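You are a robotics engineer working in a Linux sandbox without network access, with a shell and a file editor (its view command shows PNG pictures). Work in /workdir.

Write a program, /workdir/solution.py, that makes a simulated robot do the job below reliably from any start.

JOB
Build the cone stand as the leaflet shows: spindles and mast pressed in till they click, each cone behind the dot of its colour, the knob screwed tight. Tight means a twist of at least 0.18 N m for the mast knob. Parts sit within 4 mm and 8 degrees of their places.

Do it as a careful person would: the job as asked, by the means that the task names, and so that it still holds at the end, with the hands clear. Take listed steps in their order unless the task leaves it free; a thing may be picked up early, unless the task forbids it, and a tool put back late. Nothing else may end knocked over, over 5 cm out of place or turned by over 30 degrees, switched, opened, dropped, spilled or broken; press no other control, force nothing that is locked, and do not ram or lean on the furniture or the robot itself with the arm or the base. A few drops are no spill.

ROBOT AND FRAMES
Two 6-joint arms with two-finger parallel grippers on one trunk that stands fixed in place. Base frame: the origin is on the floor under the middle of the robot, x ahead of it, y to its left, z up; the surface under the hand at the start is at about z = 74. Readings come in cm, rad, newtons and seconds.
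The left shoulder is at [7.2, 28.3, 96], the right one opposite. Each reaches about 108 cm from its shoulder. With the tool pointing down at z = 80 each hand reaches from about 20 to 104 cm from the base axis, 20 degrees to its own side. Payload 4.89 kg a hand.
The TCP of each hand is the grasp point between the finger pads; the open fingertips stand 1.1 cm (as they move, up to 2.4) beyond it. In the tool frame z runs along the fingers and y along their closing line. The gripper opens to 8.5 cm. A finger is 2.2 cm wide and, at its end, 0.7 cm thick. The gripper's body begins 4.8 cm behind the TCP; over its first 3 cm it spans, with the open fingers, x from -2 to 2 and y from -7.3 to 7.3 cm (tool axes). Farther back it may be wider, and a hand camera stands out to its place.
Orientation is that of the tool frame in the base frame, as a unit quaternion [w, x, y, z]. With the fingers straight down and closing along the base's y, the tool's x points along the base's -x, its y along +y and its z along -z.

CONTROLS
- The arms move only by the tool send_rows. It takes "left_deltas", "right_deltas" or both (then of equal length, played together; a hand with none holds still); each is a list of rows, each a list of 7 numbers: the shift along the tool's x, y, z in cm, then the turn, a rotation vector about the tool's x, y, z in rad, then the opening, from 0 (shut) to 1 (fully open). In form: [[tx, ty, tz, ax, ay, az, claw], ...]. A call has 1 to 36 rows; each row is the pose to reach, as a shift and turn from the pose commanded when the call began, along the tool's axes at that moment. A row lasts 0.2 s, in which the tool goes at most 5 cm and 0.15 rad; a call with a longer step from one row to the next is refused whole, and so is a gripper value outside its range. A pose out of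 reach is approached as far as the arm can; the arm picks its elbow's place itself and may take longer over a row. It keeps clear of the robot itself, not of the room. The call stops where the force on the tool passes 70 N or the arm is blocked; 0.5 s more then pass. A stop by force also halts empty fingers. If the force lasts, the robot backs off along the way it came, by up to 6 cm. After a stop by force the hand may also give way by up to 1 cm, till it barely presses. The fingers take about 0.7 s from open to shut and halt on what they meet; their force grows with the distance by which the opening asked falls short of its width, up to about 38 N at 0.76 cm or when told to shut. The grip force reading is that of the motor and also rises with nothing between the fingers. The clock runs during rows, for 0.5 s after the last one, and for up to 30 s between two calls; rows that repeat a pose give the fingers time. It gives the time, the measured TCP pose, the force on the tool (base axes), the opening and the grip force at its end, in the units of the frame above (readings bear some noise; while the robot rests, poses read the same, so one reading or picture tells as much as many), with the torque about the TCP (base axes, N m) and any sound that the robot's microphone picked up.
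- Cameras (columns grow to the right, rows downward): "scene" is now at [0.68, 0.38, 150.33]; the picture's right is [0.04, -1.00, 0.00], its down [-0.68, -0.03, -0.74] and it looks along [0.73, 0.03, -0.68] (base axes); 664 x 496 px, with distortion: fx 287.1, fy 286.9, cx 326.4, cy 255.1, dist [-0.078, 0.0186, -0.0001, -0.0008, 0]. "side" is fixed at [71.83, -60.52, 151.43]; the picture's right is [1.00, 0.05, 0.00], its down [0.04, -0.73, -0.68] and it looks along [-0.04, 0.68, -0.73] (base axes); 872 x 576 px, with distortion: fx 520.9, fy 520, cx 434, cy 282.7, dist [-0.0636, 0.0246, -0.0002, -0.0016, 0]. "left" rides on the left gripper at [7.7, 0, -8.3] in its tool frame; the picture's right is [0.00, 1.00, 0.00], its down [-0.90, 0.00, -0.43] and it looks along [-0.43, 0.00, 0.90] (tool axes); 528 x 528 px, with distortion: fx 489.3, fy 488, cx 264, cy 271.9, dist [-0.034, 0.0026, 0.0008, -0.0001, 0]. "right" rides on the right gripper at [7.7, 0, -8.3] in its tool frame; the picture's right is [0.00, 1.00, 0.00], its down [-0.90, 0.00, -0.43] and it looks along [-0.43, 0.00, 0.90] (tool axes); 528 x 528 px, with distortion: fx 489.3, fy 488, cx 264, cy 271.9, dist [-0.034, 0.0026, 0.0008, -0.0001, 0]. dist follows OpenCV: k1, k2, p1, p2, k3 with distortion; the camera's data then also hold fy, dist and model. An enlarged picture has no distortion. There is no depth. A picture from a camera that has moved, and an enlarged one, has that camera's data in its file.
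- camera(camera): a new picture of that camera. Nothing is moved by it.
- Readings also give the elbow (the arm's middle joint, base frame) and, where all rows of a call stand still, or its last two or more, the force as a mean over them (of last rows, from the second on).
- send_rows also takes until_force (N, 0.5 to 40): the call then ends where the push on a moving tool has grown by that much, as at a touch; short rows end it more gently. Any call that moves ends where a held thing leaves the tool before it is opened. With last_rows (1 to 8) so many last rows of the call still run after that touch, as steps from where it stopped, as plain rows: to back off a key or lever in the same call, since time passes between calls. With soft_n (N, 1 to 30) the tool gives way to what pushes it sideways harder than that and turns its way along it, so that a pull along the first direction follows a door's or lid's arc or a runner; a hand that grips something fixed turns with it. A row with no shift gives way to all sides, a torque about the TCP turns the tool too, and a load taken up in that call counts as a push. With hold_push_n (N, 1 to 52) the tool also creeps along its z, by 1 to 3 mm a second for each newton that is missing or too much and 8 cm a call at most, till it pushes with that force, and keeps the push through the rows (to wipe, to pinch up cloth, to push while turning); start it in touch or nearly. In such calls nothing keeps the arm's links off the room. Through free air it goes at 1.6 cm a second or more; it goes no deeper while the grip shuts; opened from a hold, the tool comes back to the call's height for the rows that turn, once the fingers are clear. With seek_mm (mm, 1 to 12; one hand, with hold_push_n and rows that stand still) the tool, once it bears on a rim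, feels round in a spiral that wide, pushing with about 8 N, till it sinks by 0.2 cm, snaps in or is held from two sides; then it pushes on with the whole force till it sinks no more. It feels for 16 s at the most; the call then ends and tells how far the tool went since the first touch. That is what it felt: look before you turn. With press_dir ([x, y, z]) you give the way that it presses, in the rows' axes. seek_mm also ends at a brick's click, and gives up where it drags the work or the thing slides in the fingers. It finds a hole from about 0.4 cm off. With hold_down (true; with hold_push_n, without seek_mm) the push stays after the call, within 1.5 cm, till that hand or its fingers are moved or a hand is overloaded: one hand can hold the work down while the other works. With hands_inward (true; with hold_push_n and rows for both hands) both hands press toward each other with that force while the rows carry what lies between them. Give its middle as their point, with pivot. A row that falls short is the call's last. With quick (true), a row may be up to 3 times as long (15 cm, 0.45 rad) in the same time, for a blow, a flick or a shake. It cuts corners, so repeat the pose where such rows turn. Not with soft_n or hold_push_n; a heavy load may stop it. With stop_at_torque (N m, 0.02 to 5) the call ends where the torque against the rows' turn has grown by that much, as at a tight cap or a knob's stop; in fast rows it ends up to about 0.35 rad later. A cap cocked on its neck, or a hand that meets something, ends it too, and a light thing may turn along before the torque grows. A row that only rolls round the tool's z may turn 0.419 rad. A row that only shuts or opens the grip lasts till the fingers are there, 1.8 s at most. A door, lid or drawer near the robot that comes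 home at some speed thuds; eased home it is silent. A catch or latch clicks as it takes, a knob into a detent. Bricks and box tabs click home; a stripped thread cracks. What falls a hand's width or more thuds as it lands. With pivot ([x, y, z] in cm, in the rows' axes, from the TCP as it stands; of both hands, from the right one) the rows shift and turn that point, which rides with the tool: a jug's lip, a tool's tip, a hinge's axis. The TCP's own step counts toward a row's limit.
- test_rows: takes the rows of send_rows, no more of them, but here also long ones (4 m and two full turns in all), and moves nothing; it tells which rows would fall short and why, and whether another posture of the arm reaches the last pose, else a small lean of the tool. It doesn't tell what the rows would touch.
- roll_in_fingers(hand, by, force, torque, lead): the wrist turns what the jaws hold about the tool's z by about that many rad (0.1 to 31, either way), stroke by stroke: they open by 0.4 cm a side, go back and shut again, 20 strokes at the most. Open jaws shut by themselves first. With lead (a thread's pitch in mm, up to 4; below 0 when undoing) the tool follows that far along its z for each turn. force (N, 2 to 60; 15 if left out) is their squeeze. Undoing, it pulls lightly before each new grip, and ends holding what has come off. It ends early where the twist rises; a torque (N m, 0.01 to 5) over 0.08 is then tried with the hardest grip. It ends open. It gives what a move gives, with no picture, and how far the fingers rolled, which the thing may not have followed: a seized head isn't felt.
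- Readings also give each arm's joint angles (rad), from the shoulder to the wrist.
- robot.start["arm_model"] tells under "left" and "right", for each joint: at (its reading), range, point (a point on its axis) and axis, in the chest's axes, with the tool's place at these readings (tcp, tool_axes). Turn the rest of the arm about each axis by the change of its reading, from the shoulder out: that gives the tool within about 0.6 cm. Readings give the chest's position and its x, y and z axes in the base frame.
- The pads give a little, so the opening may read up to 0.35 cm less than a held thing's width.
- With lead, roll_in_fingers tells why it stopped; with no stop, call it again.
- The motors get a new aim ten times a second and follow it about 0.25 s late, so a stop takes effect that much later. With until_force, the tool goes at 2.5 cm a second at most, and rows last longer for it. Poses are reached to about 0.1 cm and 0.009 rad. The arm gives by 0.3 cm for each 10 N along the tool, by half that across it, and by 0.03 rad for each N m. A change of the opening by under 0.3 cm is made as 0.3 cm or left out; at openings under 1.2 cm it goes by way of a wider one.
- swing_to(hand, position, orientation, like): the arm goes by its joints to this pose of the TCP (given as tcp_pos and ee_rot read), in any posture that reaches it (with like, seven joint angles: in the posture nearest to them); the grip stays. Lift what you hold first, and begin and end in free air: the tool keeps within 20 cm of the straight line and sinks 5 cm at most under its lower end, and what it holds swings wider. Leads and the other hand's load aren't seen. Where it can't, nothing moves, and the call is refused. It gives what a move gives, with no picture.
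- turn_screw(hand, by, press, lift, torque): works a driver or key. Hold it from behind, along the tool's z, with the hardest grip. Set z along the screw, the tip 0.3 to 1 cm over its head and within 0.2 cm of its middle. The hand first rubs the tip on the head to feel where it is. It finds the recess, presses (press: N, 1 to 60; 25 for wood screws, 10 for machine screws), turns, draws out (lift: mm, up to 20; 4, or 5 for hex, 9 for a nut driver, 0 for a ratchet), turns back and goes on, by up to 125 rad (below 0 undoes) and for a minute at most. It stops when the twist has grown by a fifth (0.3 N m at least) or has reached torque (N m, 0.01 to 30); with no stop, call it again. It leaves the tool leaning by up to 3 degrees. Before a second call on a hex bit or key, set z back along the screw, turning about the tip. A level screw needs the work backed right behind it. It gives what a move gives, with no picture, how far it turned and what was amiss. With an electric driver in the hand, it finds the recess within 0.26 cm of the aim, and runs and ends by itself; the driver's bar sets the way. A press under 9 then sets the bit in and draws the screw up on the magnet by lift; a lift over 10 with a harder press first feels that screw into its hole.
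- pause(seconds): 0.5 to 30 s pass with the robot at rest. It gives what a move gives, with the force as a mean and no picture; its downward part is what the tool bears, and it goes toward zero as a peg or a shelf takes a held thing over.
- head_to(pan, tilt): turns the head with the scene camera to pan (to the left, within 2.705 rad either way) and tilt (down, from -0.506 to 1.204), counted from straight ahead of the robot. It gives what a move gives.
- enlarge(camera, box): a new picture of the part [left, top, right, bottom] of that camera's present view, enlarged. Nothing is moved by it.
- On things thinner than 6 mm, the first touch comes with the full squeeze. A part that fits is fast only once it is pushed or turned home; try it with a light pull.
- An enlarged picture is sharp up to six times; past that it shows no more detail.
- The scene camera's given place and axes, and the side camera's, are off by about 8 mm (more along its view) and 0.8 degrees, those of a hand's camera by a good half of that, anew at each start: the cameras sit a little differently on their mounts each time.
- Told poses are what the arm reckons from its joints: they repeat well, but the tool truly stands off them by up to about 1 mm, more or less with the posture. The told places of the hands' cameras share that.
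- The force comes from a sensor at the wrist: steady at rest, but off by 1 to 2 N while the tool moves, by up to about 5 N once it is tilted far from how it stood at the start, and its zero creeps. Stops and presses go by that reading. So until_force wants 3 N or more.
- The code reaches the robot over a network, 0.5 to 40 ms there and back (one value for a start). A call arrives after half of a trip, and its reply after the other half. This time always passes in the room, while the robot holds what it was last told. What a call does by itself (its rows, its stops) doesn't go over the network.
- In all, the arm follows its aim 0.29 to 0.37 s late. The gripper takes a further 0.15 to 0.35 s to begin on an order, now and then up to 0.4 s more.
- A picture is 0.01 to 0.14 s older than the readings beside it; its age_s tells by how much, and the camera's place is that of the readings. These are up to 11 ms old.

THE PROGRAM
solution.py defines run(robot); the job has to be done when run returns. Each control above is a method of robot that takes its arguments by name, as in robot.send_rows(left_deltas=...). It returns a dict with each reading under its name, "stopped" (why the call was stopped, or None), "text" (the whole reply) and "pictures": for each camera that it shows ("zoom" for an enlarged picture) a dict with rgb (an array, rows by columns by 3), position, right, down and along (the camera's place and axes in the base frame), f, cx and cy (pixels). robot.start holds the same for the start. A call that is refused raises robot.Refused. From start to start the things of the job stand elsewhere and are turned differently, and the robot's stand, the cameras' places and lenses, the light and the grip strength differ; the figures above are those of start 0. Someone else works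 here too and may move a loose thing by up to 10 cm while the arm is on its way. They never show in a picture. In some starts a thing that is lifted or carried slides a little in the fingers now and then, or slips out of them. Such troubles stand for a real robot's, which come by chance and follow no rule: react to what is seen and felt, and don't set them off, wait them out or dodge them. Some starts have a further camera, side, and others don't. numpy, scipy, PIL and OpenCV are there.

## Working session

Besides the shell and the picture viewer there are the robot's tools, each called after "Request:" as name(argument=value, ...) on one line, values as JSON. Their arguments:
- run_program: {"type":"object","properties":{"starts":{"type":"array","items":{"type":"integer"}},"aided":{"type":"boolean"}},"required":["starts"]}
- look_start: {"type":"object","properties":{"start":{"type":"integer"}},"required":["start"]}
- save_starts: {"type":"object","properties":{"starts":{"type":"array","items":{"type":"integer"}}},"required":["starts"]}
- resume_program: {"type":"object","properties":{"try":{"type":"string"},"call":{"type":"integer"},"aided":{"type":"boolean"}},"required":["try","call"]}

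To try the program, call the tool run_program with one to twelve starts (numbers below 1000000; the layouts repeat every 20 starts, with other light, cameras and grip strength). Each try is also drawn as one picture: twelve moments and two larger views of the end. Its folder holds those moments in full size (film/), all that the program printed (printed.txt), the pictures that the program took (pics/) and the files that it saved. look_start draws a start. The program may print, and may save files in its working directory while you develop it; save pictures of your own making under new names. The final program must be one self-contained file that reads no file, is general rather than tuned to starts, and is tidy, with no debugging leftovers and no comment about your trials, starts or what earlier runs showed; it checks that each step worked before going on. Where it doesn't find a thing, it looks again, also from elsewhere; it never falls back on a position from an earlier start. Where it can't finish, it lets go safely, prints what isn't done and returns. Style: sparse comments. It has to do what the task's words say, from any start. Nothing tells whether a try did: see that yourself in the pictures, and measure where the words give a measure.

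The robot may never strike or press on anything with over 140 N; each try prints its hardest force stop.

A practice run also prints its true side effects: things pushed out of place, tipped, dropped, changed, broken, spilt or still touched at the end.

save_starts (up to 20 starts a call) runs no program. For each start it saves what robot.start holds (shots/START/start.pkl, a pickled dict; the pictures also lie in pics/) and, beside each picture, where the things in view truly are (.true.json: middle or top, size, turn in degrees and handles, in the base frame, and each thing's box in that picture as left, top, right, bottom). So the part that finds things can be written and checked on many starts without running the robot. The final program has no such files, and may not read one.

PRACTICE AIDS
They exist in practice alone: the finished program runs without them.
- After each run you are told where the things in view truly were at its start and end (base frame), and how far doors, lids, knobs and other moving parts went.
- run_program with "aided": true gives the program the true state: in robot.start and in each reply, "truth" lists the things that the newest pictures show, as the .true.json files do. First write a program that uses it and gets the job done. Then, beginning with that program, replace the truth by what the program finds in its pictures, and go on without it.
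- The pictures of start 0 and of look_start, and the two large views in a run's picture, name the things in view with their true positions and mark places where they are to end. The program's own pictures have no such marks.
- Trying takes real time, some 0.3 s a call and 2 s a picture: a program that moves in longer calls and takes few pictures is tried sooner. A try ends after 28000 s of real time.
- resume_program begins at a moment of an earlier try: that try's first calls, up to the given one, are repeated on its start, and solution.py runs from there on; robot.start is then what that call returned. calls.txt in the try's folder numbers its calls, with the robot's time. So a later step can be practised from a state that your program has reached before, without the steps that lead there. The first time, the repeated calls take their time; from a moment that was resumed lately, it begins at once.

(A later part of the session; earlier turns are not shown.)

Request:
run_program(starts=[62,63,69,73,65,71], aided=true)

```text
start 62: the program ran to its end; ended at 985 s after 498 calls; force stops 7, the hardest at 620 N; side effects: pressed on project table with the arm or base; picture: runs/031_start62/film.png
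truly, at the start (base frame, cm): cone stand base middle [75.4, -8.7, 76.8], turned -77.0 degrees; felt pad middle [64.6, 11.7, 76.8], turned -87.0 degrees; cone holder middle [84.8, 22.6, 77.2], turned -82.0 degrees; felt pad middle [73.1, 12.2, 76.8], turned -87.0 degrees; cone holder middle [72.7, 20.1, 77.2], turned -87.0 degrees; felt pad middle [81.6, 12.6, 76.8], turned -87.0 degrees; cone holder middle [62.0, -1.3, 75.5], turned -158.0 degrees; embroidery cone middle [73.1, -28.8, 79.0], turned -90.0 degrees; embroidery cone middle [81.9, -28.7, 79.0], turned -90.0 degrees; embroidery cone middle [64.3, -28.8, 79.0], turned -90.0 degrees; thread guide middle [73.2, -44.5, 75.9], turned 0.0 degrees; spindle middle [63.9, 25.5, 78.6], turned -87.0 degrees; spindle middle [72.4, 25.9, 78.6], turned -87.0 degrees; spindle middle [80.9, 26.4, 78.6], turned -87.0 degrees; square mast middle [83.1, -36.0, 83.8], turned -90.0 degrees; mast knob middle [64.1, -38.1, 75.6], turned -90.0 degrees
truly, at the end (base frame, cm): cone stand base middle [76.0, 5.9, 76.8], turned -109.0 degrees; felt pad middle [68.4, 3.9, 75.6], turned -5.0 degrees; cone holder middle [93.3, -24.9, 75.3], turned 25.0 degrees; felt pad middle [77.0, 13.5, 75.9], turned 159.0 degrees; cone holder middle [90.6, -30.5, 76.3], turned 6.0 degrees; felt pad middle [82.1, -22.7, 74.3], turned -78.0 degrees; cone holder middle [77.0, 13.5, 77.7], turned 60.0 degrees; embroidery cone middle [77.0, 13.4, 80.4], turned 149.0 degrees; embroidery cone middle [91.2, -33.5, 76.3], turned -171.0 degrees; embroidery cone middle [91.2, -42.6, 76.8], turned -139.0 degrees; thread guide middle [73.3, -47.4, 75.9], turned -1.0 degrees; spindle middle [91.2, -33.3, 76.0], turned -169.0 degrees; spindle middle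 [77.0, 13.5, 78.5], turned -52.0 degrees; spindle middle [93.0, -24.5, 75.2], turned -146.0 degrees; square mast middle [93.5, -14.0, 74.7], turned 5.0 degrees; mast knob middle [65.4, -41.4, 75.6], turned -92.0 degrees
108 check_hold the spindle is no longer held
210 check_hold the spindle is no longer held
650 check_hold the mast is no longer held
734 examine the mast lies the other way round
750 examine the mast lies the other way round
771 take the left arm touched something
786 take the left arm touched something
800 take the left arm touched something
814 take the left arm touched something
830 take the left arm touched something
845 take the left arm touched something
854 examine the mast lies the other way round
877 take the right arm touched something
888 examine the mast lies the other way round
908 take the left arm touched something
917 examine the mast lies the other way round
932 examine the mast lies the other way round
952 take the right hand does not get where it should
960 take the right hand does not get where it should
971 take the right hand does not get where it should
Not finished: the mast would not go into its place. Not in place: mast, thread guide, knob.

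start 63: the program ran to its end; ended at 907 s after 446 calls; force stops 0; side effects: none; picture: runs/031_start63/film.png
truly, at the start (base frame, cm): cone stand base middle [72.6, -4.9, 76.8], turned -82.0 degrees; felt pad middle [66.2, 17.4, 76.8], turned -91.0 degrees; cone holder middle [58.9, 17.5, 75.5], turned -139.0 degrees; felt pad middle [74.7, 17.3, 76.8], turned -91.0 degrees; cone holder middle [74.8, 25.3, 77.2], turned -91.0 degrees; felt pad middle [83.2, 17.2, 76.8], turned -91.0 degrees; cone holder middle [91.5, 23.9, 75.5], turned 63.0 degrees; embroidery cone middle [74.0, -23.2, 79.0], turned -90.0 degrees; embroidery cone middle [82.8, -23.2, 79.0], turned -90.0 degrees; embroidery cone middle [65.2, -23.2, 79.0], turned -90.0 degrees; thread guide middle [74.0, -38.9, 75.9], turned 0.0 degrees; spindle middle [66.3, 31.2, 78.6], turned -91.0 degrees; spindle middle [74.8, 31.1, 78.6], turned -91.0 degrees; spindle middle [83.3, 31.0, 78.6], turned -91.0 degrees; square mast middle [84.0, -30.5, 83.8], turned -90.0 degrees; mast knob middle [65.0, -32.5, 75.6], turned -90.0 degrees
truly, at the end (base frame, cm): cone stand base middle [72.6, -4.9, 76.8], turned -82.0 degrees; felt pad middle [70.3, 2.4, 75.9], turned -158.0 degrees; cone holder middle [71.3, -5.1, 77.7], turned -161.0 degrees; felt pad middle [71.3, -5.1, 75.9], turned -97.0 degrees; cone holder middle [70.3, 2.3, 77.7], turned -128.0 degrees; felt pad middle [72.3, -12.6, 75.9], turned -142.0 degrees; cone holder middle [72.2, -12.5, 77.7], turned 15.0 degrees; embroidery cone middle [70.2, 2.4, 80.4], turned -37.0 degrees; embroidery cone middle [71.2, -5.0, 80.4], turned 7.0 degrees; embroidery cone middle [72.2, -12.4, 80.4], turned -22.0 degrees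; thread guide middle [74.0, -38.9, 75.9], turned 0.0 degrees; spindle middle [70.3, 2.4, 78.5], turned -113.0 degrees; spindle middle [71.2, -5.1, 78.5], turned -112.0 degrees; spindle middle [72.2, -12.5, 78.5], turned -128.0 degrees; square mast middle [82.5, -7.0, 74.7], turned -8.0 degrees; mast knob middle [65.0, -32.5, 75.6], turned -90.0 degrees
199 advance the left hand was stopped: stopped in row 5 (left hand): the held thing left the tool; the commanded pose is now the measured one
200 check_hold the felt pad is no longer held
317 examine the cone holder is not where it was
540 check_hold the mast is no longer held
576 take the left arm touched something
597 take the left arm touched something
619 take the left arm touched something
640 take the left arm touched something
652 examine the mast lies the other way round
668 examine the mast lies the other way round
692 take the left arm touched something
705 examine the mast lies the other way round
720 examine the mast lies the other way round
744 take the left arm touched something
766 take the left arm touched something
778 examine the mast lies the other way round
793 examine the mast lies the other way round
817 take the left arm touched something
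829 examine the mast lies the other way round
844 examine the mast lies the other way round
869 take the left arm touched something
881 examine the mast lies the other way round
896 examine the mast lies the other way round
Not finished: the mast would not go into its place. Not in place: mast, thread guide, knob.

start 69: the program ran to its end; ended at 913 s after 477 calls; force stops 0; side effects: none; picture: runs/031_start69/film.png
truly, at the start (base frame, cm): cone stand base middle [70.3, 3.7, 76.8], turned -96.0 degrees; felt pad middle [60.5, 21.5, 76.8], turned -90.0 degrees; cone holder middle [61.6, 41.4, 75.5], turned 15.0 degrees; felt pad middle [69.0, 21.5, 76.8], turned -90.0 degrees; cone holder middle [69.0, 29.5, 77.2], turned -90.0 degrees; felt pad middle [77.5, 21.5, 76.8], turned -90.0 degrees; cone holder middle [50.7, 22.9, 75.5], turned -140.0 degrees; embroidery cone middle [67.1, -17.3, 79.0], turned -84.0 degrees; embroidery cone middle [75.8, -16.5, 79.0], turned -84.0 degrees; embroidery cone middle [58.3, -18.2, 79.0], turned -84.0 degrees; thread guide middle [68.6, -33.0, 75.9], turned 6.0 degrees; spindle middle [60.5, 35.3, 78.6], turned -90.0 degrees; spindle middle [69.0, 35.3, 78.6], turned -90.0 degrees; spindle middle [77.5, 35.3, 78.6], turned -90.0 degrees; square mast middle [77.7, -23.6, 83.8], turned -84.0 degrees; mast knob middle [59.0, -27.5, 75.6], turned -84.0 degrees
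truly, at the end (base frame, cm): cone stand base middle [70.3, 3.6, 76.8], turned -96.0 degrees; felt pad middle [68.1, -3.6, 75.9], turned -172.0 degrees; cone holder middle [68.1, -3.6, 77.7], turned -126.0 degrees; felt pad middle [69.8, 11.3, 75.9], turned -126.0 degrees; cone holder middle [69.7, 11.2, 77.7], turned -156.0 degrees; felt pad middle [69.0, 3.8, 75.9], turned -48.0 degrees; cone holder middle [68.9, 3.9, 77.7], turned -167.0 degrees; embroidery cone middle [69.8, 11.3, 80.4], turned -76.0 degrees; embroidery cone middle [68.9, 4.0, 80.4], turned 2.0 degrees; embroidery cone middle [68.0, -3.5, 80.4], turned -46.0 degrees; thread guide middle [68.6, -33.0, 75.9], turned 6.0 degrees; spindle middle [68.1, -3.6, 78.5], turned -111.0 degrees; spindle middle [69.8, 11.3, 78.5], turned 161.0 degrees; spindle middle [69.0, 3.8, 78.5], turned -111.0 degrees; square mast middle [74.1, 3.2, 84.7], turned -6.0 degrees; mast knob middle [59.0, -27.5, 75.6], turned -84.0 degrees
99 check_hold the spindle is no longer held
134 check_hold the spindle is no longer held
556 check_hold the mast is no longer held
606 check_hold the mast is no longer held
646 take the right hand does not get where it should
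665 take the right hand does not get where it should
682 take the right hand does not get where it should
700 take the right hand does not get where it should
721 take the right hand does not get where it should
743 take the right hand does not get where it should
764 take the right hand does not get where it should
782 take the right hand does not get where it should
818 check_hold the mast is no longer held

start 73: the program crashed; ended at 2202 s after 741 calls; force stops 0; side effects: none; picture: runs/031_start73/film.png
truly, at the start (base frame, cm): cone stand base middle [69.8, 7.2, 76.8], turned -93.0 degrees; felt pad middle [63.1, 25.1, 76.8], turned -89.0 degrees; cone holder middle [59.4, 43.0, 75.5], turned 68.0 degrees; felt pad middle [71.6, 25.3, 76.8], turned -89.0 degrees; cone holder middle [71.4, 33.3, 77.2], turned -89.0 degrees; felt pad middle [80.1, 25.5, 76.8], turned -89.0 degrees; cone holder middle [83.3, 46.9, 75.5], turned -100.0 degrees; embroidery cone middle [69.3, -11.4, 79.0], turned -87.0 degrees; embroidery cone middle [78.1, -11.0, 79.0], turned -87.0 degrees; embroidery cone middle [60.5, -11.8, 79.0], turned -87.0 degrees; thread guide middle [70.1, -27.1, 75.9], turned 3.0 degrees; spindle middle [62.8, 38.9, 78.6], turned -89.0 degrees; spindle middle [71.3, 39.1, 78.6], turned -89.0 degrees; spindle middle [79.8, 39.3, 78.6], turned -89.0 degrees; square mast middle [79.7, -18.2, 83.8], turned -87.0 degrees; mast knob middle [60.8, -21.1, 75.6], turned -87.0 degrees
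truly, at the end (base frame, cm): cone stand base middle [69.8, 7.2, 76.8], turned -93.0 degrees; felt pad middle [68.4, 7.3, 75.9], turned -123.0 degrees; cone holder middle [68.5, 7.3, 77.8], turned -46.0 degrees; felt pad middle [68.9, 14.7, 75.9], turned -154.0 degrees; cone holder middle [68.8, 14.7, 77.7], turned 123.0 degrees; felt pad middle [67.9, -0.3, 75.9], turned -164.0 degrees; cone holder middle [68.0, -0.3, 77.7], turned 146.0 degrees; embroidery cone middle [68.8, 14.7, 80.4], turned -92.0 degrees; embroidery cone middle [68.5, 7.4, 80.4], turned -16.0 degrees; embroidery cone middle [67.9, -0.4, 80.4], turned -36.0 degrees; thread guide middle [70.1, -27.1, 75.9], turned 3.0 degrees; spindle middle [68.0, -0.3, 78.5], turned -89.0 degrees; spindle middle [68.8, 14.7, 78.5], turned -121.0 degrees; spindle middle [68.4, 7.2, 78.5], turned -17.0 degrees; square mast middle [68.8, 3.3, 76.5], turned 64.0 degrees; mast knob middle [60.8, -21.1, 75.6], turned -87.0 degrees
, in <module>
  File "solution.py", line 1878, in run
    try: _run(Spy(robot))
         ~~~~^^^^^^^^^^^^
  File "solution.py", line 1793, in run
    builder.build()
    ~~~~~~~~~~~~~^^
  File "solution.py", line 1787, in build
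    self.fill([(kind, Pose((*SOCKET, PLATE + z), spin(-np.pi / 2)))])
    ~~~~~~~~~^^^^^^^^^^^^^^^^^^^^^^^^^^^^^^^^^^^^^^^^^^^^^^^^^^^^^^^^
  File "solution.py", line 1916, in fill
    try: return _fill(s, places)
                ~~~~~^^^^^^^^^^^
  File "solution.py", line 1762, in fill
    self.advance(places)
    ~~~~~~~~~~~~^^^^^^^^
  File "solution.py", line 1828, in g
    try: r = f(self, *a, **k)
             ~^^^^^^^^^^^^^^^
  File "solution.py", line 1753, in advance
    self.hunt(part)
    ~~~~~~~~~^^^^^^
  File "solution.py", line 1828, in g
    try: r = f(self, *a, **k)
             ~^^^^^^^^^^^^^^^
  File "solution.py", line 1379, in hunt
    views = self.look_from_two_sides(spot, steeply=again)
  File "solution.py", line 1320, in look_from_two_sides
    return [self.overview(hand, point[0] - back, point[1] + aside * side, -yaw * side) for side in (1, -1)]
            ~~~~~~~~~~~~~^^^^^^^^^^^^^^^^^^^^^^^^^^^^^^^^^^^^^^^^^^^^^^^^^^^^^^^^^^^^^
  File "solution.py", line 1314, in overview
    hand.go(Pose([x, y, self.high + 6 * bool(hand.load)], spin(yaw) @ DOWN))
    ~~~~~~~^^^^^^^^^^^^^^^^^^^^^^^^^^^^^^^^^^^^^^^^^^^^^^^^^^^^^^^^^^^^^^^^^
  File "solution.py", line 1910, in go
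    return _go(h, goal)
  File "solution.py", line 819, in go
    if self.follow(poses[:21] + poses[:21][-1:] * 2):
       ~~~~~~~~~~~^^^^^^^^^^^^^^^^^^^^^^^^^^^^^^^^^^
  File "solution.py", line 814, in follow
    return self.send([np.r_[step.p, rotvec(step.R)] for step in steps], **options)
           ~~~~~~~~~^^^^^^^^^^^^^^^^^^^^^^^^^^^^^^^^^^^^^^^^^^^^^^^^^^^^^^^^^^^^^^
  File "solution.py", line 802, in send
    self.play(steps, self.opening if openings is None else openings, **options)
    ~~~~~~~~~^^^^^^^^^^^^^^^^^^^^^^^^^^^^^^^^^^^^^^^^^^^^^^^^^^^^^^^^^^^^^^^^^^
  File "solution.py", line 796, in play
    self.reply = self.robot.send_rows(**{f'{self.side}_deltas': rows.tolist()}, **options)
                 ~~~~~~~~~~~~~~~~~~~~^^^^^^^^^^^^^^^^^^^^^^^^^^^^^^^^^^^^^^^^^^^^^^^^^^^^^
  File "solution.py", line 1816, in call
    if NOW[0] > globals().get('CAP', 1500): raise SystemError('time cap')
                                            ^^^^^^^^^^^^^^^^^^^^^^^^^^^^^
SystemError: time cap

start 65: the program ran to its end; ended at 1562 s after 697 calls; force stops 0; side effects: none; picture: runs/031_start65/film.png
truly, at the start (base frame, cm): cone stand base middle [77.4, -13.8, 76.8], turned -102.0 degrees; felt pad middle [69.5, 6.9, 76.8], turned -95.0 degrees; cone holder middle [88.8, -7.4, 75.5], turned -178.0 degrees; felt pad middle [78.0, 6.2, 76.8], turned -95.0 degrees; cone holder middle [78.7, 14.2, 77.2], turned -95.0 degrees; felt pad middle [86.5, 5.5, 76.8], turned -95.0 degrees; cone holder middle [97.0, 13.2, 75.5], turned 165.0 degrees; embroidery cone middle [80.2, -33.2, 79.0], turned -88.0 degrees; embroidery cone middle [89.0, -33.0, 79.0], turned -88.0 degrees; embroidery cone middle [71.4, -33.5, 79.0], turned -88.0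 degrees; thread guide middle [80.6, -48.9, 75.9], turned 2.0 degrees; spindle middle [70.7, 20.7, 78.6], turned -95.0 degrees; spindle middle [79.2, 19.9, 78.6], turned -95.0 degrees; spindle middle [87.6, 19.2, 78.6], turned -95.0 degrees; square mast middle [90.4, -40.2, 83.8], turned -88.0 degrees; mast knob middle [71.5, -42.8, 75.6], turned -88.0 degrees
truly, at the end (base frame, cm): cone stand base middle [77.4, -13.8, 76.8], turned -102.0 degrees; felt pad middle [76.0, -13.5, 75.9], turned -168.0 degrees; cone holder middle [77.6, -6.1, 77.7], turned -129.0 degrees; felt pad middle [77.6, -6.2, 75.9], turned -151.0 degrees; cone holder middle [76.0, -13.5, 77.7], turned -101.0 degrees; felt pad middle [74.6, -20.9, 75.9], turned -64.0 degrees; cone holder middle [74.6, -20.8, 77.7], turned 95.0 degrees; embroidery cone middle [77.6, -5.9, 80.4], turned -50.0 degrees; embroidery cone middle [76.0, -13.4, 80.4], turned -11.0 degrees; embroidery cone middle [74.7, -20.8, 80.4], turned -39.0 degrees; thread guide middle [77.1, -47.7, 75.9], turned 13.0 degrees; spindle middle [76.1, -13.5, 78.5], turned -1.0 degrees; spindle middle [77.6, -6.2, 78.5], turned -95.0 degrees; spindle middle [74.5, -20.9, 78.5], turned -138.0 degrees; square mast middle [81.0, -17.8, 79.2], turned 78.0 degrees; mast knob middle [70.2, -41.9, 75.6], turned -87.0 degrees
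120 check_hold the spindle is no longer held
193 check_hold the spindle is no longer held
241 examine the spindle is not where it was
632 advance the right hand was stopped: stopped in row 6 (right hand): the held thing left the tool; the commanded pose is now the measured one
633 check_hold the red cone is no longer held
816 check_hold the mast is no longer held
858 examine the mast is not where it was
909 take the right hand does not get where it should
932 take the right hand does not get where it should
940 take the right hand does not get where it should
947 take the right hand does not get where it should
966 examine the mast lies the other way round
978 take the right arm touched something
994 take the right arm touched something
1004 examine the mast lies the other way round
1040 examine the mast lies the other way round
1047 examine the mast lies the other way round
1077 check_hold the mast is no longer held
1140 check_hold the mast is no longer held
1231 take the right hand does not get where it should
1249 take the right hand does not get where it should
1269 take the right hand does not get where it should
1291 take the right hand does not get where it should
1313 take the right hand does not get where it should
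1334 take the right hand does not get where it should
1356 take the right hand does not get where it should
1378 take the right hand does not get where it should
1381 take the right hand was stopped: stopped in row 1 (right hand): the arm was blocked (arm near the robot's body); the commanded pose is now the measured one
1403 take the right hand does not get where it should
1425 take the right hand does not get where it should
1444 take the fingers met something beside the mast
1464 take the right hand does not get where it should
1476 examine the mast lies the other way round
1488 examine the mast lies the other way round
1499 examine the mast lies the other way round
1517 take the right arm touched something
1535 examine the mast lies the other way round
1557 take the right hand does not get where it should
Not finished: the mast would not go into its place. Not in place: mast, thread guide, knob.

start 71: the program ran to its end; ended at 903 s after 456 calls; force stops 0; side effects: none; picture: runs/031_start71/film.png
truly, at the start (base frame, cm): cone stand base middle [75.8, 1.6, 76.8], turned -88.0 degrees; felt pad middle [72.5, 21.7, 76.8], turned -90.0 degrees; cone holder middle [64.4, 28.8, 75.3], turned -91.0 degrees; felt pad middle [81.0, 21.7, 76.8], turned -90.0 degrees; cone holder middle [81.0, 29.7, 77.2], turned -90.0 degrees; felt pad middle [89.5, 21.8, 76.8], turned -90.0 degrees; cone holder middle [79.1, 41.7, 75.5], turned -75.0 degrees; embroidery cone middle [77.8, -17.7, 79.0], turned -92.0 degrees; embroidery cone middle [86.6, -18.1, 79.0], turned -92.0 degrees; embroidery cone middle [69.0, -17.3, 79.0], turned -92.0 degrees; thread guide middle [77.1, -33.4, 75.9], turned -2.0 degrees; spindle middle [72.5, 35.5,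 78.6], turned -90.0 degrees; spindle middle [81.0, 35.5, 78.6], turned -90.0 degrees; spindle middle [89.5, 35.6, 78.6], turned -90.0 degrees; square mast middle [87.5, -25.4, 83.8], turned -92.0 degrees; mast knob middle [68.4, -26.6, 75.6], turned -92.0 degrees
truly, at the end (base frame, cm): cone stand base middle [75.8, 1.7, 76.8], turned -88.0 degrees; felt pad middle [74.2, 9.1, 75.9], turned -139.0 degrees; cone holder middle [74.4, 1.7, 77.7], turned -108.0 degrees; felt pad middle [74.3, 1.6, 75.9], turned -104.0 degrees; cone holder middle [74.1, 9.1, 77.7], turned -135.0 degrees; felt pad middle [74.6, -5.8, 75.9], turned -161.0 degrees; cone holder middle [74.5, -5.9, 77.7], turned 152.0 degrees; embroidery cone middle [74.1, 9.2, 80.4], turned -42.0 degrees; embroidery cone middle [74.5, 1.5, 80.4], turned 47.0 degrees; embroidery cone middle [74.4, -5.9, 80.4], turned -39.0 degrees; thread guide middle [77.1, -33.4, 75.9], turned -2.0 degrees; spindle middle [74.1, 9.1, 78.5], turned 25.0 degrees; spindle middle [74.4, 1.6, 78.5], turned -116.0 degrees; spindle middle [74.6, -5.9, 78.5], turned -118.0 degrees; square mast middle [79.6, 1.8, 84.7], turned 2.0 degrees; mast knob middle [68.4, -26.6, 75.6], turned -92.0 degrees
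108 check_hold the spindle is no longer held
196 check_hold the spindle is no longer held
651 check_hold the mast is no longer held
697 take the left hand does not get where it should
708 examine the mast lies the other way round
723 examine the mast lies the other way round
762 check_hold the mast is no longer held
812 check_hold the mast is no longer held
```

```bash
cd /workdir; awk '/DROP mast/{f=1} f' runs/031_start62/log.txt | sed -E 's/ +/ /g' | grep -v ' cam \|ways_to_take\|recover ok' | cut -c1-260 | awk '!/ mv / || /heard|stopped|leant|short/' | head -64
```

```text
347 648.6 DROP mast [ 79.98 -14.1 85.4 ] ax[-0. -0. 1.] yaw10
349 649.8 !! check_hold Trouble the mast is no longer held
355 658.1 find ('mast', ['[ 85.51 -20.98 74.48] ax[-0.13 0.99 -0. ] yaw98 ERR[ 0.02 -0.1 -0.22] tilt90 yaw8.0']) (33.7s)
355 658.1 hunt ok (33.8s)
355 658.1 move_aside False (0.0s)
355 658.1 plan mast right z11.0 tilt1.57 w0.0/0.0 [ 84.07 -10.07 77.58] ax[ 0. -0. -1.] yaw-172
357 690.7 examine mast [ 85.41 -20.92 74.59] ax[-0.13 0.99 -0. ] yaw97 m[0.52 0.75] w[0.06 0.64] tint0.90 ERR[-0.06 -0.05 -0.11] tilt90 yaw8.0 (0.3s)
359 695.6 examine mast [ 85.4 -20.92 74.65] ax[-0.13 0.99 -0. ] yaw98 m[0.59 0.74] w[0.05 0.52] tint0.91 ERR[-0.08 -0.05 -0.05] tilt90 yaw8.0 (0.4s)
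361 699.6 mv r 11 [ 0. -0. 1.38 0. 0. 0. 0. ] until_force=4 -> [84. -9.98 77.71] F [-0.3 -0.5 0.6] Tz 0.0 w 0.0 stopped in row 9 (right hand): the force on the tool changed by as much as was asked; the commanded pose now lies on the row's line, as far along as
363 705.0 drag True (4.7s)
363 705.0 make_room ok (4.7s)
368 712.3 find ('mast', ['[ 88.02 -20.35 74.57] ax[-0.14 0.99 0. ] yaw-82 ERR[ 0.1 -0.09 -0.09] tilt90 yaw8.0']) (10.3s)
368 712.3 hunt ok (10.5s)
368 712.3 plan mast left z11.0 tilt0.94 w1.4/3.1 [86.42 -8.64 75.76] ax[ 0.08 -0.58 -0.81] yaw98
372 733.5 !! examine Trouble the mast lies the other way round
374 736.7 plan mast right z11.0 tilt1.10 w1.4/3.1 [ 87.43 -16.82 76.13] ax[-0.07 0.47 -0.88] yaw98
379 749.5 !! examine Trouble the mast lies the other way round
381 752.7 plan mast left z13.7 tilt0.63 w1.4/3.1 [85.87 -5.66 75.53] ax[ 0.1 -0.79 -0.61] yaw-83
386 765.4 examine mast [ 87.87 -20.27 74.59] ax[-0.14 0.99 0.02] yaw-82 m[0.52 0.59] w[0.07 0.43] tint1.00 ERR[-0.09 -0.01 0.1 ] tilt90 yaw8.0 (0.2s)
387 770.4 mv l 23 [-3.18 6.61 -4.19 0.79 0.5 1.88 0.36] -> [80.8 -2.66 90.4 ] F [-1. -0.8 -4. ] Tz 0.2 w 3.08 the left forearm leant on something, up to 76 N hardest press of base, trunk or arm so far: 75 N stops so far: 1 stopped in row 17 (left hand): the ar
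388 771.4 !! take Trouble the left arm touched something
390 774.3 plan mast left z8.5 tilt0.79 w1.4/2.3 [ 86.55 -10.89 75.81] ax[ 0.1 -0.68 -0.72] yaw-82
393 780.9 examine mast [ 87.82 -20.23 74.63] ax[-0.14 0.99 0.02] yaw-82 m[0.48 0.21] w[0.09 0.2 ] tint1.00 ERR[-0.12 0.03 0.14] tilt90 yaw8.0 (0.2s)
394 785.1 mv l 23 [-5.21 8.16 -4.95 0.88 0.64 1.73 0.27] -> [79.92 -6.48 88.17] F [-1.5 -0.3 -4.1] Tz 0.24 w 2.28 the left forearm leant on something, up to 18 N hardest press of base, trunk or arm so far: 75 N stops so far: 2 stopped in row 18 (left hand): th
395 786.2 !! take Trouble the left arm touched something
397 789.1 plan mast left z13.7 tilt0.63 w1.4/3.1 [85.79 -5.55 75.8 ] ax[ 0.11 -0.79 -0.61] yaw-82
400 795.1 examine mast [ 87.84 -20.24 74.65] ax[-0.14 0.99 0.02] yaw-82 m[0.47 0.22] w[0.12 0.18] tint1.00 ERR[-0.11 0.02 0.16] tilt90 yaw8.0 (0.2s)
401 799.1 mv l 23 [-3.23 6.5 -4.22 0.79 0.51 1.88 0.36] -> [80.84 -2.6 88.13] F [-1.5 -0.7 -4.8] Tz 0.25 w 3.08 the left forearm leant on something, up to 22 N hardest press of base, trunk or arm so far: 75 N stops so far: 3 stopped in row 17 (left hand): the 
402 800.2 !! take Trouble the left arm touched something
404 802.9 plan mast left z11.0 tilt0.63 w1.4/2.3 [86.17 -8.24 75.76] ax[ 0.11 -0.79 -0.61] yaw-82
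407 808.9 examine mast [ 87.82 -20.25 74.71] ax[-0.14 0.99 0.02] yaw-82 m[0.46 0.2 ] w[0.07 0.18] tint1.00 ERR[-0.13 0.01 0.22] tilt90 yaw8.0 (0.2s)
408 813.0 mv l 23 [-3.55 7.09 -4.7 0.8 0.5 1.87 0.27] -> [80.74 -4.98 89.32] F [-1.5 -0.5 -5.1] Tz 0.27 w 2.28 the left forearm leant on something, up to 77 N hardest press of base, trunk or arm so far: 75 N stops so far: 4 stopped in row 17 (left hand): the a
409 814.1 mv l 2 [ 0.31 -2.47 -0.21 0. 0. 0. 0.27] -> [80.72 -4.9 91.58] F [-0.7 -0.8 -4.3] Tz 0.15 w 2.28 the left forearm leant on something, up to 12 N hardest press of base, trunk or arm so far: 75 N stops so far: 4
409 814.1 !! take Trouble the left arm touched something
411 817.0 plan mast left z8.5 tilt0.79 w1.4/2.3 [ 86.52 -10.87 75.92] ax[ 0.09 -0.68 -0.72] yaw-82
414 823.6 examine mast [ 87.83 -20.2 74.71] ax[-0.14 0.99 0.02] yaw-82 m[0.52 0.18] w[0.13 0.15] tint1.00 ERR[-0.12 0.06 0.22] tilt90 yaw8.0 (0.2s)
415 828.8 mv l 23 [-5.23 8.12 -4.98 0.88 0.64 1.73 0.27] -> [79.45 -5.65 91.35] F [-0.9 -0.3 -4. ] Tz 0.15 w 2.28 the left forearm leant on something, up to 99 N hardest press of base, trunk or arm so far: 104 N stops so far: 5 stopped in row 18 (left hand): t
416 829.8 !! take Trouble the left arm touched something
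418 832.7 plan mast left z13.7 tilt0.63 w1.4/3.1 [85.79 -5.53 75.88] ax[ 0.11 -0.79 -0.61] yaw-82
421 839.2 examine mast [ 87.85 -20.25 74.7 ] ax[-0.14 0.99 0.02] yaw-82 m[0.53 0.59] w[0.06 0.36] tint1.00 ERR[-0.09 0.01 0.21] tilt90 yaw8.0 (0.2s)
422 844.1 mv l 23 [-3.18 6.58 -4.15 0.79 0.51 1.88 0.36] -> [80.9 -2.67 90.48] F [-1.4 -0.5 -3.9] Tz 0.25 w 3.08 the left forearm leant on something, up to 74 N hardest press of base, trunk or arm so far: 104 N stops so far: 6 stopped in row 17 (left hand): th
423 845.2 !! take Trouble the left arm touched something
425 848.1 plan mast left z11.0 tilt0.63 w1.4/2.3 [86.19 -8.25 75.81] ax[ 0.11 -0.79 -0.61] yaw-82
428 854.3 !! examine Trouble the mast lies the other way round
430 857.5 plan mast right z13.7 tilt1.10 w1.4/3.1 [ 87.75 -19.61 75.94] ax[-0.07 0.48 -0.88] yaw98
434 869.0 examine mast [85.7 -5.66 75.05] ax[ 0.18 -0.98 -0.03] yaw-80 m[0.21 0.23] w[0.18 0.19] tint0.88 ERR[ 0.59 -3.27 0.08] tilt90 yaw8.0 (0.1s)
436 876.3 mv r 21 [ 8.18 0.56 -0.78 -0.79 -0.83 -1.35 0.36] -> [ 76.81 -22.99 89.41] F [2.3 0.4 2.3] Tz 0.26 w 3.12 right hand out of reach, approached as far as the arm can: row 8 (row 8: joint 6 at its end (1 is at the shoulder); short by 0.3 cm and 0.07 rad
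437 877.4 mv r 2 [-1.17 2.01 0.91 0. 0. 0. 0.36] -> [ 76.85 -22.98 91.68] F [2.3 1.1 2.3] Tz 0.28 w 3.12 the right wrist leant on something, up to 16 N hardest press of base, trunk or arm so far: 104 N stops so far: 7
437 877.4 !! take Trouble the right arm touched something
439 880.3 plan mast right z11.0 tilt1.26 w1.4/3.1 [ 87.71 -16.96 76.05] ax[-0.06 0.33 -0.94] yaw-80
442 887.5 !! examine Trouble the mast lies the other way round
444 890.6 plan mast left z13.7 tilt0.63 w1.4/3.1 [85.84 -5.59 75.35] ax[ 0.11 -0.8 -0.59] yaw-82
449 903.4 examine mast [ 87.88 -20.29 74.67] ax[-0.14 0.99 0. ] yaw-82 m[0.51 0.57] w[0.12 0.35] tint1.00 ERR[-0.08 -0.02 -0. ] tilt90 yaw8.0 (0.2s)
450 907.3 mv l 23 [-3.14 6.77 -4.32 0.8 0.5 1.87 0.36] -> [81.06 -2.8 88.01] F [-0.6 -0.3 -4.3] Tz 0.13 w 3.08 the left forearm leant on something, up to 30 N hardest press of base, trunk or arm so far: 104 N stops so far: 8 stopped in row 16 (left hand): the 
451 908.3 mv l 2 [ 0.65 -2.4 -0.3 0. 0. 0. 0.36] -> [81.1 -2.77 90.48] F [-1. -0.2 -4.2] Tz 0.18 w 3.08 the left forearm leant on something, up to 4 N hardest press of base, trunk or arm so far: 104 N stops so far: 8
451 908.3 !! take Trouble the left arm touched something
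453 911.2 plan mast left z11.0 tilt0.63 w1.4/2.3 [86.2 -8.27 75.54] ax[ 0.11 -0.8 -0.59] yaw-82
456 917.1 !! examine Trouble the mast lies the other way round
458 920.2 plan mast right z8.5 tilt0.94 w1.4/3.1 [ 87.06 -14.61 75.92] ax[-0.08 0.6 -0.8 ] yaw98
462 931.9 !! examine Trouble the mast lies the other way round
464 935.1 plan mast right z8.5 tilt0.94 w1.4/2.3 [ 86.56 -11.14 75.78] ax[ 0.07 -0.57 -0.82] yaw-83
467 944.1 examine mast [ 87.79 -20.39 74.48] ax[-0.13 0.99 0.01] yaw-83 m[0.56 0.66] w[0.07 0.51] tint1.00 ERR[-0.07 -0.11 -0.12] tilt90 yaw8.0 (0.2s)
468 948.7 mv r 23 [ 2.97 15.03 2.12 0.9 0.76 1.56 0.27] -> [ 77.65 -14.07 88.9 ] F [ 5.2 0. 19.5] Tz -0.62 w 2.2 right hand out of reach, approached as far as the arm can: row 18 (row 18: the arm would meet the robot's body; short by 1.5 cm and 0.14 rad) harde
469 949.5 mv r 23 [12.46 2.68 3.57 0.94 -0.71 1.51 0.27] -> [ 77.63 -14.1 88.9 ] F [ 5.4 0.6 21.1] Tz -0.7 w 2.2 right hand out of reach, approached as far as the arm can: row 1 (row 1: the arm would meet the robot's body; short by 0.6 cm and 0.087 rad) hardes
```

```bash
cd /workdir && ls && wc -l src/*.py && cat src/f_scene.py
```

```text
cal
chk
dev.py
devtail.py
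ed.py
lg
lib0.py
lib1.py
mk.py
mont.py
pics
runs
shots
solution.py
src
src_old
src_v2
src_v3
src_v4
src_v5
src_v6
start0
t_arm.py
t_b2.py
t_b3.py
t_bench.py
t_blk.py
t_cal.py
t_calf.py
t_close.py
t_col.py
t_dims.py
t_drop.py
t_ex.py
t_find.py
t_flip.py
t_fp.py
t_hand.py
t_hold.py
t_hold2.py
t_hunt.py
t_left.py
t_ly.py
t_map.py
t_mast.py
t_mast2.py
t_pad.py
t_padlog.py
t_plan.py
t_rank.py
t_sc.py
t_search.py
t_show.py
t_stock.py
t_tint.py
t_why.py
t_x.py
t_y.py
t_z.py
t_z2.py
t_z3.py
t_z4.py
t_z5.py
t_z6.py
t_z7.py
v
x_all.py
x_cfg.py
x_drop.py
x_pad.py
x_pop.py
x_rep.py
x_res.py
  107 src/a_geometry.py
  292 src/b_shapes.py
  299 src/c_vision.py
  188 src/d_hand.py
  141 src/e_table.py
  258 src/f_scene.py
  514 src/g_builder.py
 1799 total


# What is where

LIKELY, SURE = 0.29, 0.37


def slack(kind, pose, shift, height, lean=0.001):
    free_to_turn = kind.sides < 24 or abs(pose.axis[2]) < 0.9
    return [shift, shift, height, lean, lean, 0.1 if free_to_turn else 0.001]


def quality(kind, sighting):
    """How surely a sighting is the part. The ends of a lying rod show little, so its sides count too."""
    lying_rod = kind.clicks and sighting.pose.axis[2] < 0.9
    return (sighting.match + sighting.worst) / 2 - 0.04 if lying_rod else sighting.worst


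def measure(kind, guesses, views, others, shift, height, tipped=None, **options):
    """Fits a part to the views, and lets it lean, from the pose tipped if given, where that matches clearly better."""
    sightings = []
    for shape in [kind.shape] + [MAST_IN_STAND] * int(kind is MAST and guesses[0].axis[2] > 0.9):
        best = max((fit(shape, guess, views, slack(kind, guess, shift, height), others, **options) for guess in guesses),
                   key=lambda sighting: sighting.match)
        guess = tipped or best.pose
        leaning = fit(shape, guess, views, slack(kind, guess, shift, height + 0.1, 0.2), others, **options)
        gain = leaning.match + leaning.worst - best.match - best.worst
        sightings.append(leaning if gain > (0.1 if tipped else 0.2) else best)
    best = max(sightings, key=lambda sighting: sighting.worst)
    lying_rod = kind.clicks and best.pose.axis[2] < 0.9
    return find_ends(kind, best, views, others, **options) if lying_rod and best.match > 0.25 else best


def find_ends(kind, sighting, views, others, **options):
    """Tries a lying rod slid along its length and turned end for end, since its sides alone do not tell."""
    both_ways = sighting.pose, sighting.pose @ Pose(kind.length * UP, pitch(np.pi))
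    guesses = [pose @ Pose(step * UP) for pose in both_ways for step in np.linspace(-1, 1, 7) * kind.length / 6]
    best = max((fit(kind.shape, guess, views, slack(kind, guess, 0.3, 0.2, 0.02), others, **options) for guess in guesses),
               key=lambda other: other.evidence)
    return best if best.evidence > sighting.evidence + 3 else sighting


def topples(shape, pose, relief):
    skin = pose.place(shape.skin)
    gaps = relief.gaps(skin, 0.75)
    support = skin[gaps < max(gaps.min(), 0) + 0.7] - pose.place(shape.middle)
    return (support @ circle(1, 0, 12).T).max(0).min() < -0.25


class Scene:
    def __init__(self):
        self.parts = [Part(kind) for kind, count in KIT.items() for _ in range(count)]
        self.base, self.table, self.stands, self.doubtful_spots, self.first_views = None, None, [], [], []

    def loose(self, kind=None):
        return [part for part in self.parts if part.seat is None and part.pose is not None and kind in (None, part.kind)]

    def missing(self, kind):
        return [part for part in self.parts if part.kind is kind and part.pose is None]

    def seated_on(self, pose):
        return [part for part in self.seated() if norm((part.pose.p - pose.p) * FLAT) < 1]

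    def bodies(self, but=()):
        placed = [(part.shape, part.pose) for part in self.parts if part.pose is not None and part not in but]
        return [(BASE, self.base), *placed]

    def relief(self, but=(), floor=0.):
        return Relief(self.table.heights(floor), self.bodies(but) + self.stands)

    def relief_round(self, part):
        return self.relief([part, *self.seated_on(part.pose)], part.span[0])

    def set_base(self, pose):
        self.base = Pose(pose.p, turn(swing(pose.axis, UP)) @ pose.R)
        for part in self.seated():
            part.pose = self.base @ part.seat

    def seated(self, kinds=KIT):
        return [part for part in self.parts if part.seat is not None and part.kind in kinds]

    def stand(self, parts):
        return Group([(BASE, Pose())] + [(part.shape, part.seat) for part in parts])

    def find_base(self, views, centre, radius, others=()):
        stances = [turned.raised(self.table.z if self.table else TABLE_MIDDLE[2]) for turned in turns(72)]
        stand = self.stand(self.seated())
        for view in views:
            sightings = [fit(stand, pose, [view], [0.5, 0.5, 0.7, 0.002, 0.002, 0.05], others, widths=WIDE, seen=0.4)
                         for pose in search(BASE, view, stances, centre, radius)]
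            best = max(sightings, key=lambda sighting: sighting.match, default=None)
            if best and best.match > (0.38 if self.seated() else 0.48):
                self.set_base(best.pose)
                return True
        return False

    def track_base(self, view, carried=()):
        """Measures the stand anew, by the parts that have no play, and gives its pose as this view shows it."""
        fixed = self.seated([SPINDLE, MAST, GUIDE])
        stand, others, best = self.stand(fixed), [*self.bodies(but=fixed)[1:], *carried], None
        for shift in sorted(square_grid(0.6, 0.6), key=norm):
            sighting = fit(stand, self.base.shifted(shift), [view], [0.4, 0.4, 0.1, 0.002, 0.002, 0.02], others,
                           widths=WIDE, seen=0.05)
            best = sighting if best is None or sighting.match > best.match else best
            if best.match > 0.48:
                break
        if best.match < 0.25:
            raise BaseMoved('the base is not where it was')
        self.set_base(best.pose)
        return best.pose

    def doubts(self, point):
        return sum(norm(point - spot) < 1.5 for spot in self.doubtful_spots)

    def doubt(self, part):
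        self.doubtful_spots.append(part.middle)
        part.lose(part.middle)

    def has_twin(self, kind, pose, but=None):
        """Whether this is a part that is known already."""
        middle, apart = pose.place(kind.shape.middle), max(1.7, kind.width / 2)
        return any(norm(part.middle - middle) < (apart if part.seat is None else 2.6)
                   for part in self.loose(kind) + self.seated([kind]) if part is not but)

    def could_rest(self, kind, pose, relief):
        """Whether a part would be borne there, without being in another thing."""
        skin, core = pose.place(kind.shape.skin), pose.place(kind.shape.core)
        inside = np.any([shape.contains(other.local(core), -0.1) for shape, other in self.bodies()], 0)
        return (skin[:, 2].min() > self.table.z - 0.6 and relief.clearance(skin, 0.75) < 2.4 and inside.mean() < 0.3
                and self.table.barred[cells(pose.place(kind.shape.middle))] < 2 and not self.has_twin(kind, pose))

    def grounded(self, kind, pose):
        """Lays a square rod on a face, and raises a standing part that was measured as sunk into what bears it."""
        if kind is MAST and abs(pose.axis[2]) < 0.9:
            x, y, _ = UP @ pose.R
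            return pose @ Pose(R=spin(np.arctan2(y, x)))
        on_base = BASE.contains(self.base.local(pose.at_height(self.table.z + 1).p[None]), 0)[0]
        sunk = self.table.z + on_base * PLATE - pose.place(kind.shape.skin)[:, 2].min()
        return pose.raised(sunk) if abs(pose.axis[2]) > 0.99 and 0 < sunk < 0.6 else pose

    def handicap(self, kind, sighting, views, relief):
        """Counts against a find that one view alone shows, that has misled before, or that would topple.

        Any long edge looks like a lying rod: it counts whether the edge is new, and whether the colour stands out."""
        shape, pose = kind.shape, sighting.pose
        handicap = 0.05 * (len(sighting.matches) < 2) + 0.07 * self.doubts(pose.place(shape.middle))
        if abs(pose.axis[2]) < 0.99:
            stands_out = sorted(overlap(shape, pose, view) for view in views)[-2]
            handicap += 0.14 * (stands_out < 0.4 and topples(shape, pose, relief))
            if kind.clicks and pose.axis[2] < 0.9:
                old = fit(shape, pose, self.first_views, slack(kind, pose, 0.1, 0.1), widths=(1.5, 0.8), seen=0.5)
                handicap += max(old.match - 0.18, 0) - 0.25 * max(stands_out - 0.3, 0)
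        return handicap

    def find(self, kind, views, centre, radius, floors, tilts, more_views=()):
        """Gives poses to the parts of this kind that have none, as far as the pictures show them."""
        missing, shape, others, relief, found = self.missing(kind), kind.shape, self.bodies(), self.relief(), []
        known = [other.place(body.middle) for body, other in others]

        def best_finds(least):
            kept = []
            for score, pose in sorted(found, key=first, reverse=True):
                middle = pose.place(shape.middle)
                if score > least and all(norm(middle - other.place(shape.middle)) > kind.width + 0.5 for other in kept):
                    kept.append(pose)
            return kept[:len(missing)]

        for floor, tilt, view in itertools.product(floors, tilts, views):
            if len(best_finds(SURE)) == len(missing):
                break
            taken = np.array(known + [pose.place(shape.middle) for pose in best_finds(SURE)])
            stances, look = kind.stances(self.table.z + floor, tilt), MAST_IN_STAND if (kind, tilt) == (MAST, 0) else shape
            for pose in search(look, view, stances, centre, radius, others, self.table.barred):
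                if norm(taken - pose.place(shape.middle)).min() < 1.2:
                    continue
                rough = fit(look, pose, [view], slack(kind, pose, 0.7, 1), others, seen=0.4)
                edges = quality(kind, rough)
                if edges < 0.15 or tint(shape, rough.pose, view) < np.clip(0.65 - edges, 0.1, 0.4):
                    continue
                tipped = None if more_views else triangulate(shape, rough.pose, view, views, others)
                fine = measure(kind, [rough.pose], [*views, *more_views], others, 0.7, 1, tipped, widths=WIDE, seen=0.45)
                if self.could_rest(kind, fine.pose, relief):
                    handicap = self.handicap(kind, fine, views, relief) + 0.03 * (tilt > 0)
                    found.append(((edges + 2 * quality(kind, fine)) / 3 - handicap, fine.pose))
        for part, pose in zip(missing, best_finds(LIKELY)):
            part.pose = self.grounded(kind, pose)
        for part, pose in zip(missing, best_finds(0.2)):
            part.last_seen = pose.place(shape.middle) if part.last_seen is None else part.last_seen

    def look_for(self, kind, views, centre, thoroughly=True):
        """Looks for parts that rest on the table, else for ones that lean or lie higher. Tells whether it found any."""
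        lacking = len(self.missing(kind))
        self.find(kind, views, centre, 22, [0.6, PLATE], [0, *kind.rests])
        if thoroughly and len(self.missing(kind)) == lacking:
            floors = [0.6, CONE_TOP, PLATE + SHOULDER] if kind in (MAST, GUIDE, KNOB) else [0.6, 4]
            self.find(kind, views, centre, 16, floors, [0, *kind.rests, 0.4, 0.8, 1.2, 1.5])
        return len(self.missing(kind)) < lacking

    def take_stock(self, views, close_views):
        self.table = Table(views + close_views, self.base)
        for kind in KIT:
            on_left = kind in (PAD, SPINDLE, HOLDER)
            self.find(kind, views[::-1] if on_left else views, TABLE_MIDDLE, 60, [1.7 if kind is PAD else 0.6],
                      [0] if kind is MAST else [0, *kind.rests], close_views)

    def note_supports(self):
        """Infers the stands and the trays' heights from the parts on them."""
        for part in self.loose():
            floor = part.span[0] - self.table.z
            if part.kind in STANDS and part.upright and floor > (2 if part.kind is PAD else 0.4):
                self.stands.append((STANDS[part.kind], part.pose))
        self.table.mark_thin([part.middle for part in self.loose() if part.kind not in (PAD, SPINDLE, HOLDER)
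                              and abs(part.span[0] - self.table.z - THIN_TRAY) < 0.4])

    def review(self, views):
        """Follows loose parts that these views show to have been moved."""
        for part in self.loose():
            old, kind = part.pose, part.kind
            sighting = fit(part.shape, old, views, slack(kind, old, 0.3, 0.3), self.bodies(but=[part]), seen=0.6)
            if len(sighting.matches) == len(views) and quality(kind, sighting) < 0.2 and not self.missing(kind):
                part.pose = None
                part.disturbed = self.look_for(kind, views, old.p)
                part.pose = part.pose or old

    def examine(self, part, views):
        """Measures a loose part's pose from close by, as far as the views can show it."""
        kind, shape, old, others = part.kind, part.shape, part.pose, self.bodies(but=[part])
        views = [view for view in views if view.outline(shape, old, others)[2] > 0.25]
        if not views:
            return
        body, fallen = old.place(shape.core.mean(0)), abs(old.axis[2]) < 0.95
        guesses = [old] + (search(shape, views[0], [old], body, 2, count=1) if len(views) == 1 else [])
        if fallen and not kind.clicks:
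            twists = np.outer([-0.2, 0.2], unit(np.cross(old.axis, UP)))
            guesses += [guesses[-1].turned(twist, guesses[-1].place(shape.middle)) for twist in twists]
        best = measure(kind, guesses, views, others, 0.3, 0.3, widths=(6, 3, 1.5, 0.8))
        likeness = quality(kind, best) + 0.25 * fallen * overlap(shape, best.pose, views[0])
        off_colour = tint(shape, best.pose, views[0]) < 0.25 and best.match < 0.5
        if likeness < LIKELY - 0.03 or best.matches[-1] < 0.2 or off_colour or self.has_twin(kind, best.pose, but=part):
            self.doubt(part)
            raise Trouble(f'the {kind.name} is not where it was')
        part.pose = self.grounded(kind, best.pose)
        if old.axis @ part.pose.axis < 0:
            raise Trouble(f'the {kind.name} lies the other way round')

    def resting_places(self, kind):
        """Lists of poses on the bare mat in front of the base: standing if the part can, else lying or leaning."""
        relief = self.relief()
        crowded = cv2.dilate(np.uint8(relief.layers[..., -1] > self.table.z + 0.1), disc(3))
        spots = self.table.points[::16, ::16][crowded[::16, ::16] == 0]
        spots = spots[np.argsort(norm(spots - self.base.p + [22, 0, 0]))][:12:2]
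        for tilt in [*kind.rests[:1], 1.1] if kind.clicks else [0, *kind.rests]:
            rests = [heading @ kind.resting(tilt) @ side for heading in turns(12)
                     for side in turns(2 if tilt and kind.sides > 1 else 1)]
            for spot in spots:
                goals = [rest.shifted(spot) for rest in rests]
                if goals := [goal for goal in goals if relief.clearance(goal.place(kind.shape.skin), 1.5) > -0.05]:
                    yield goals
```

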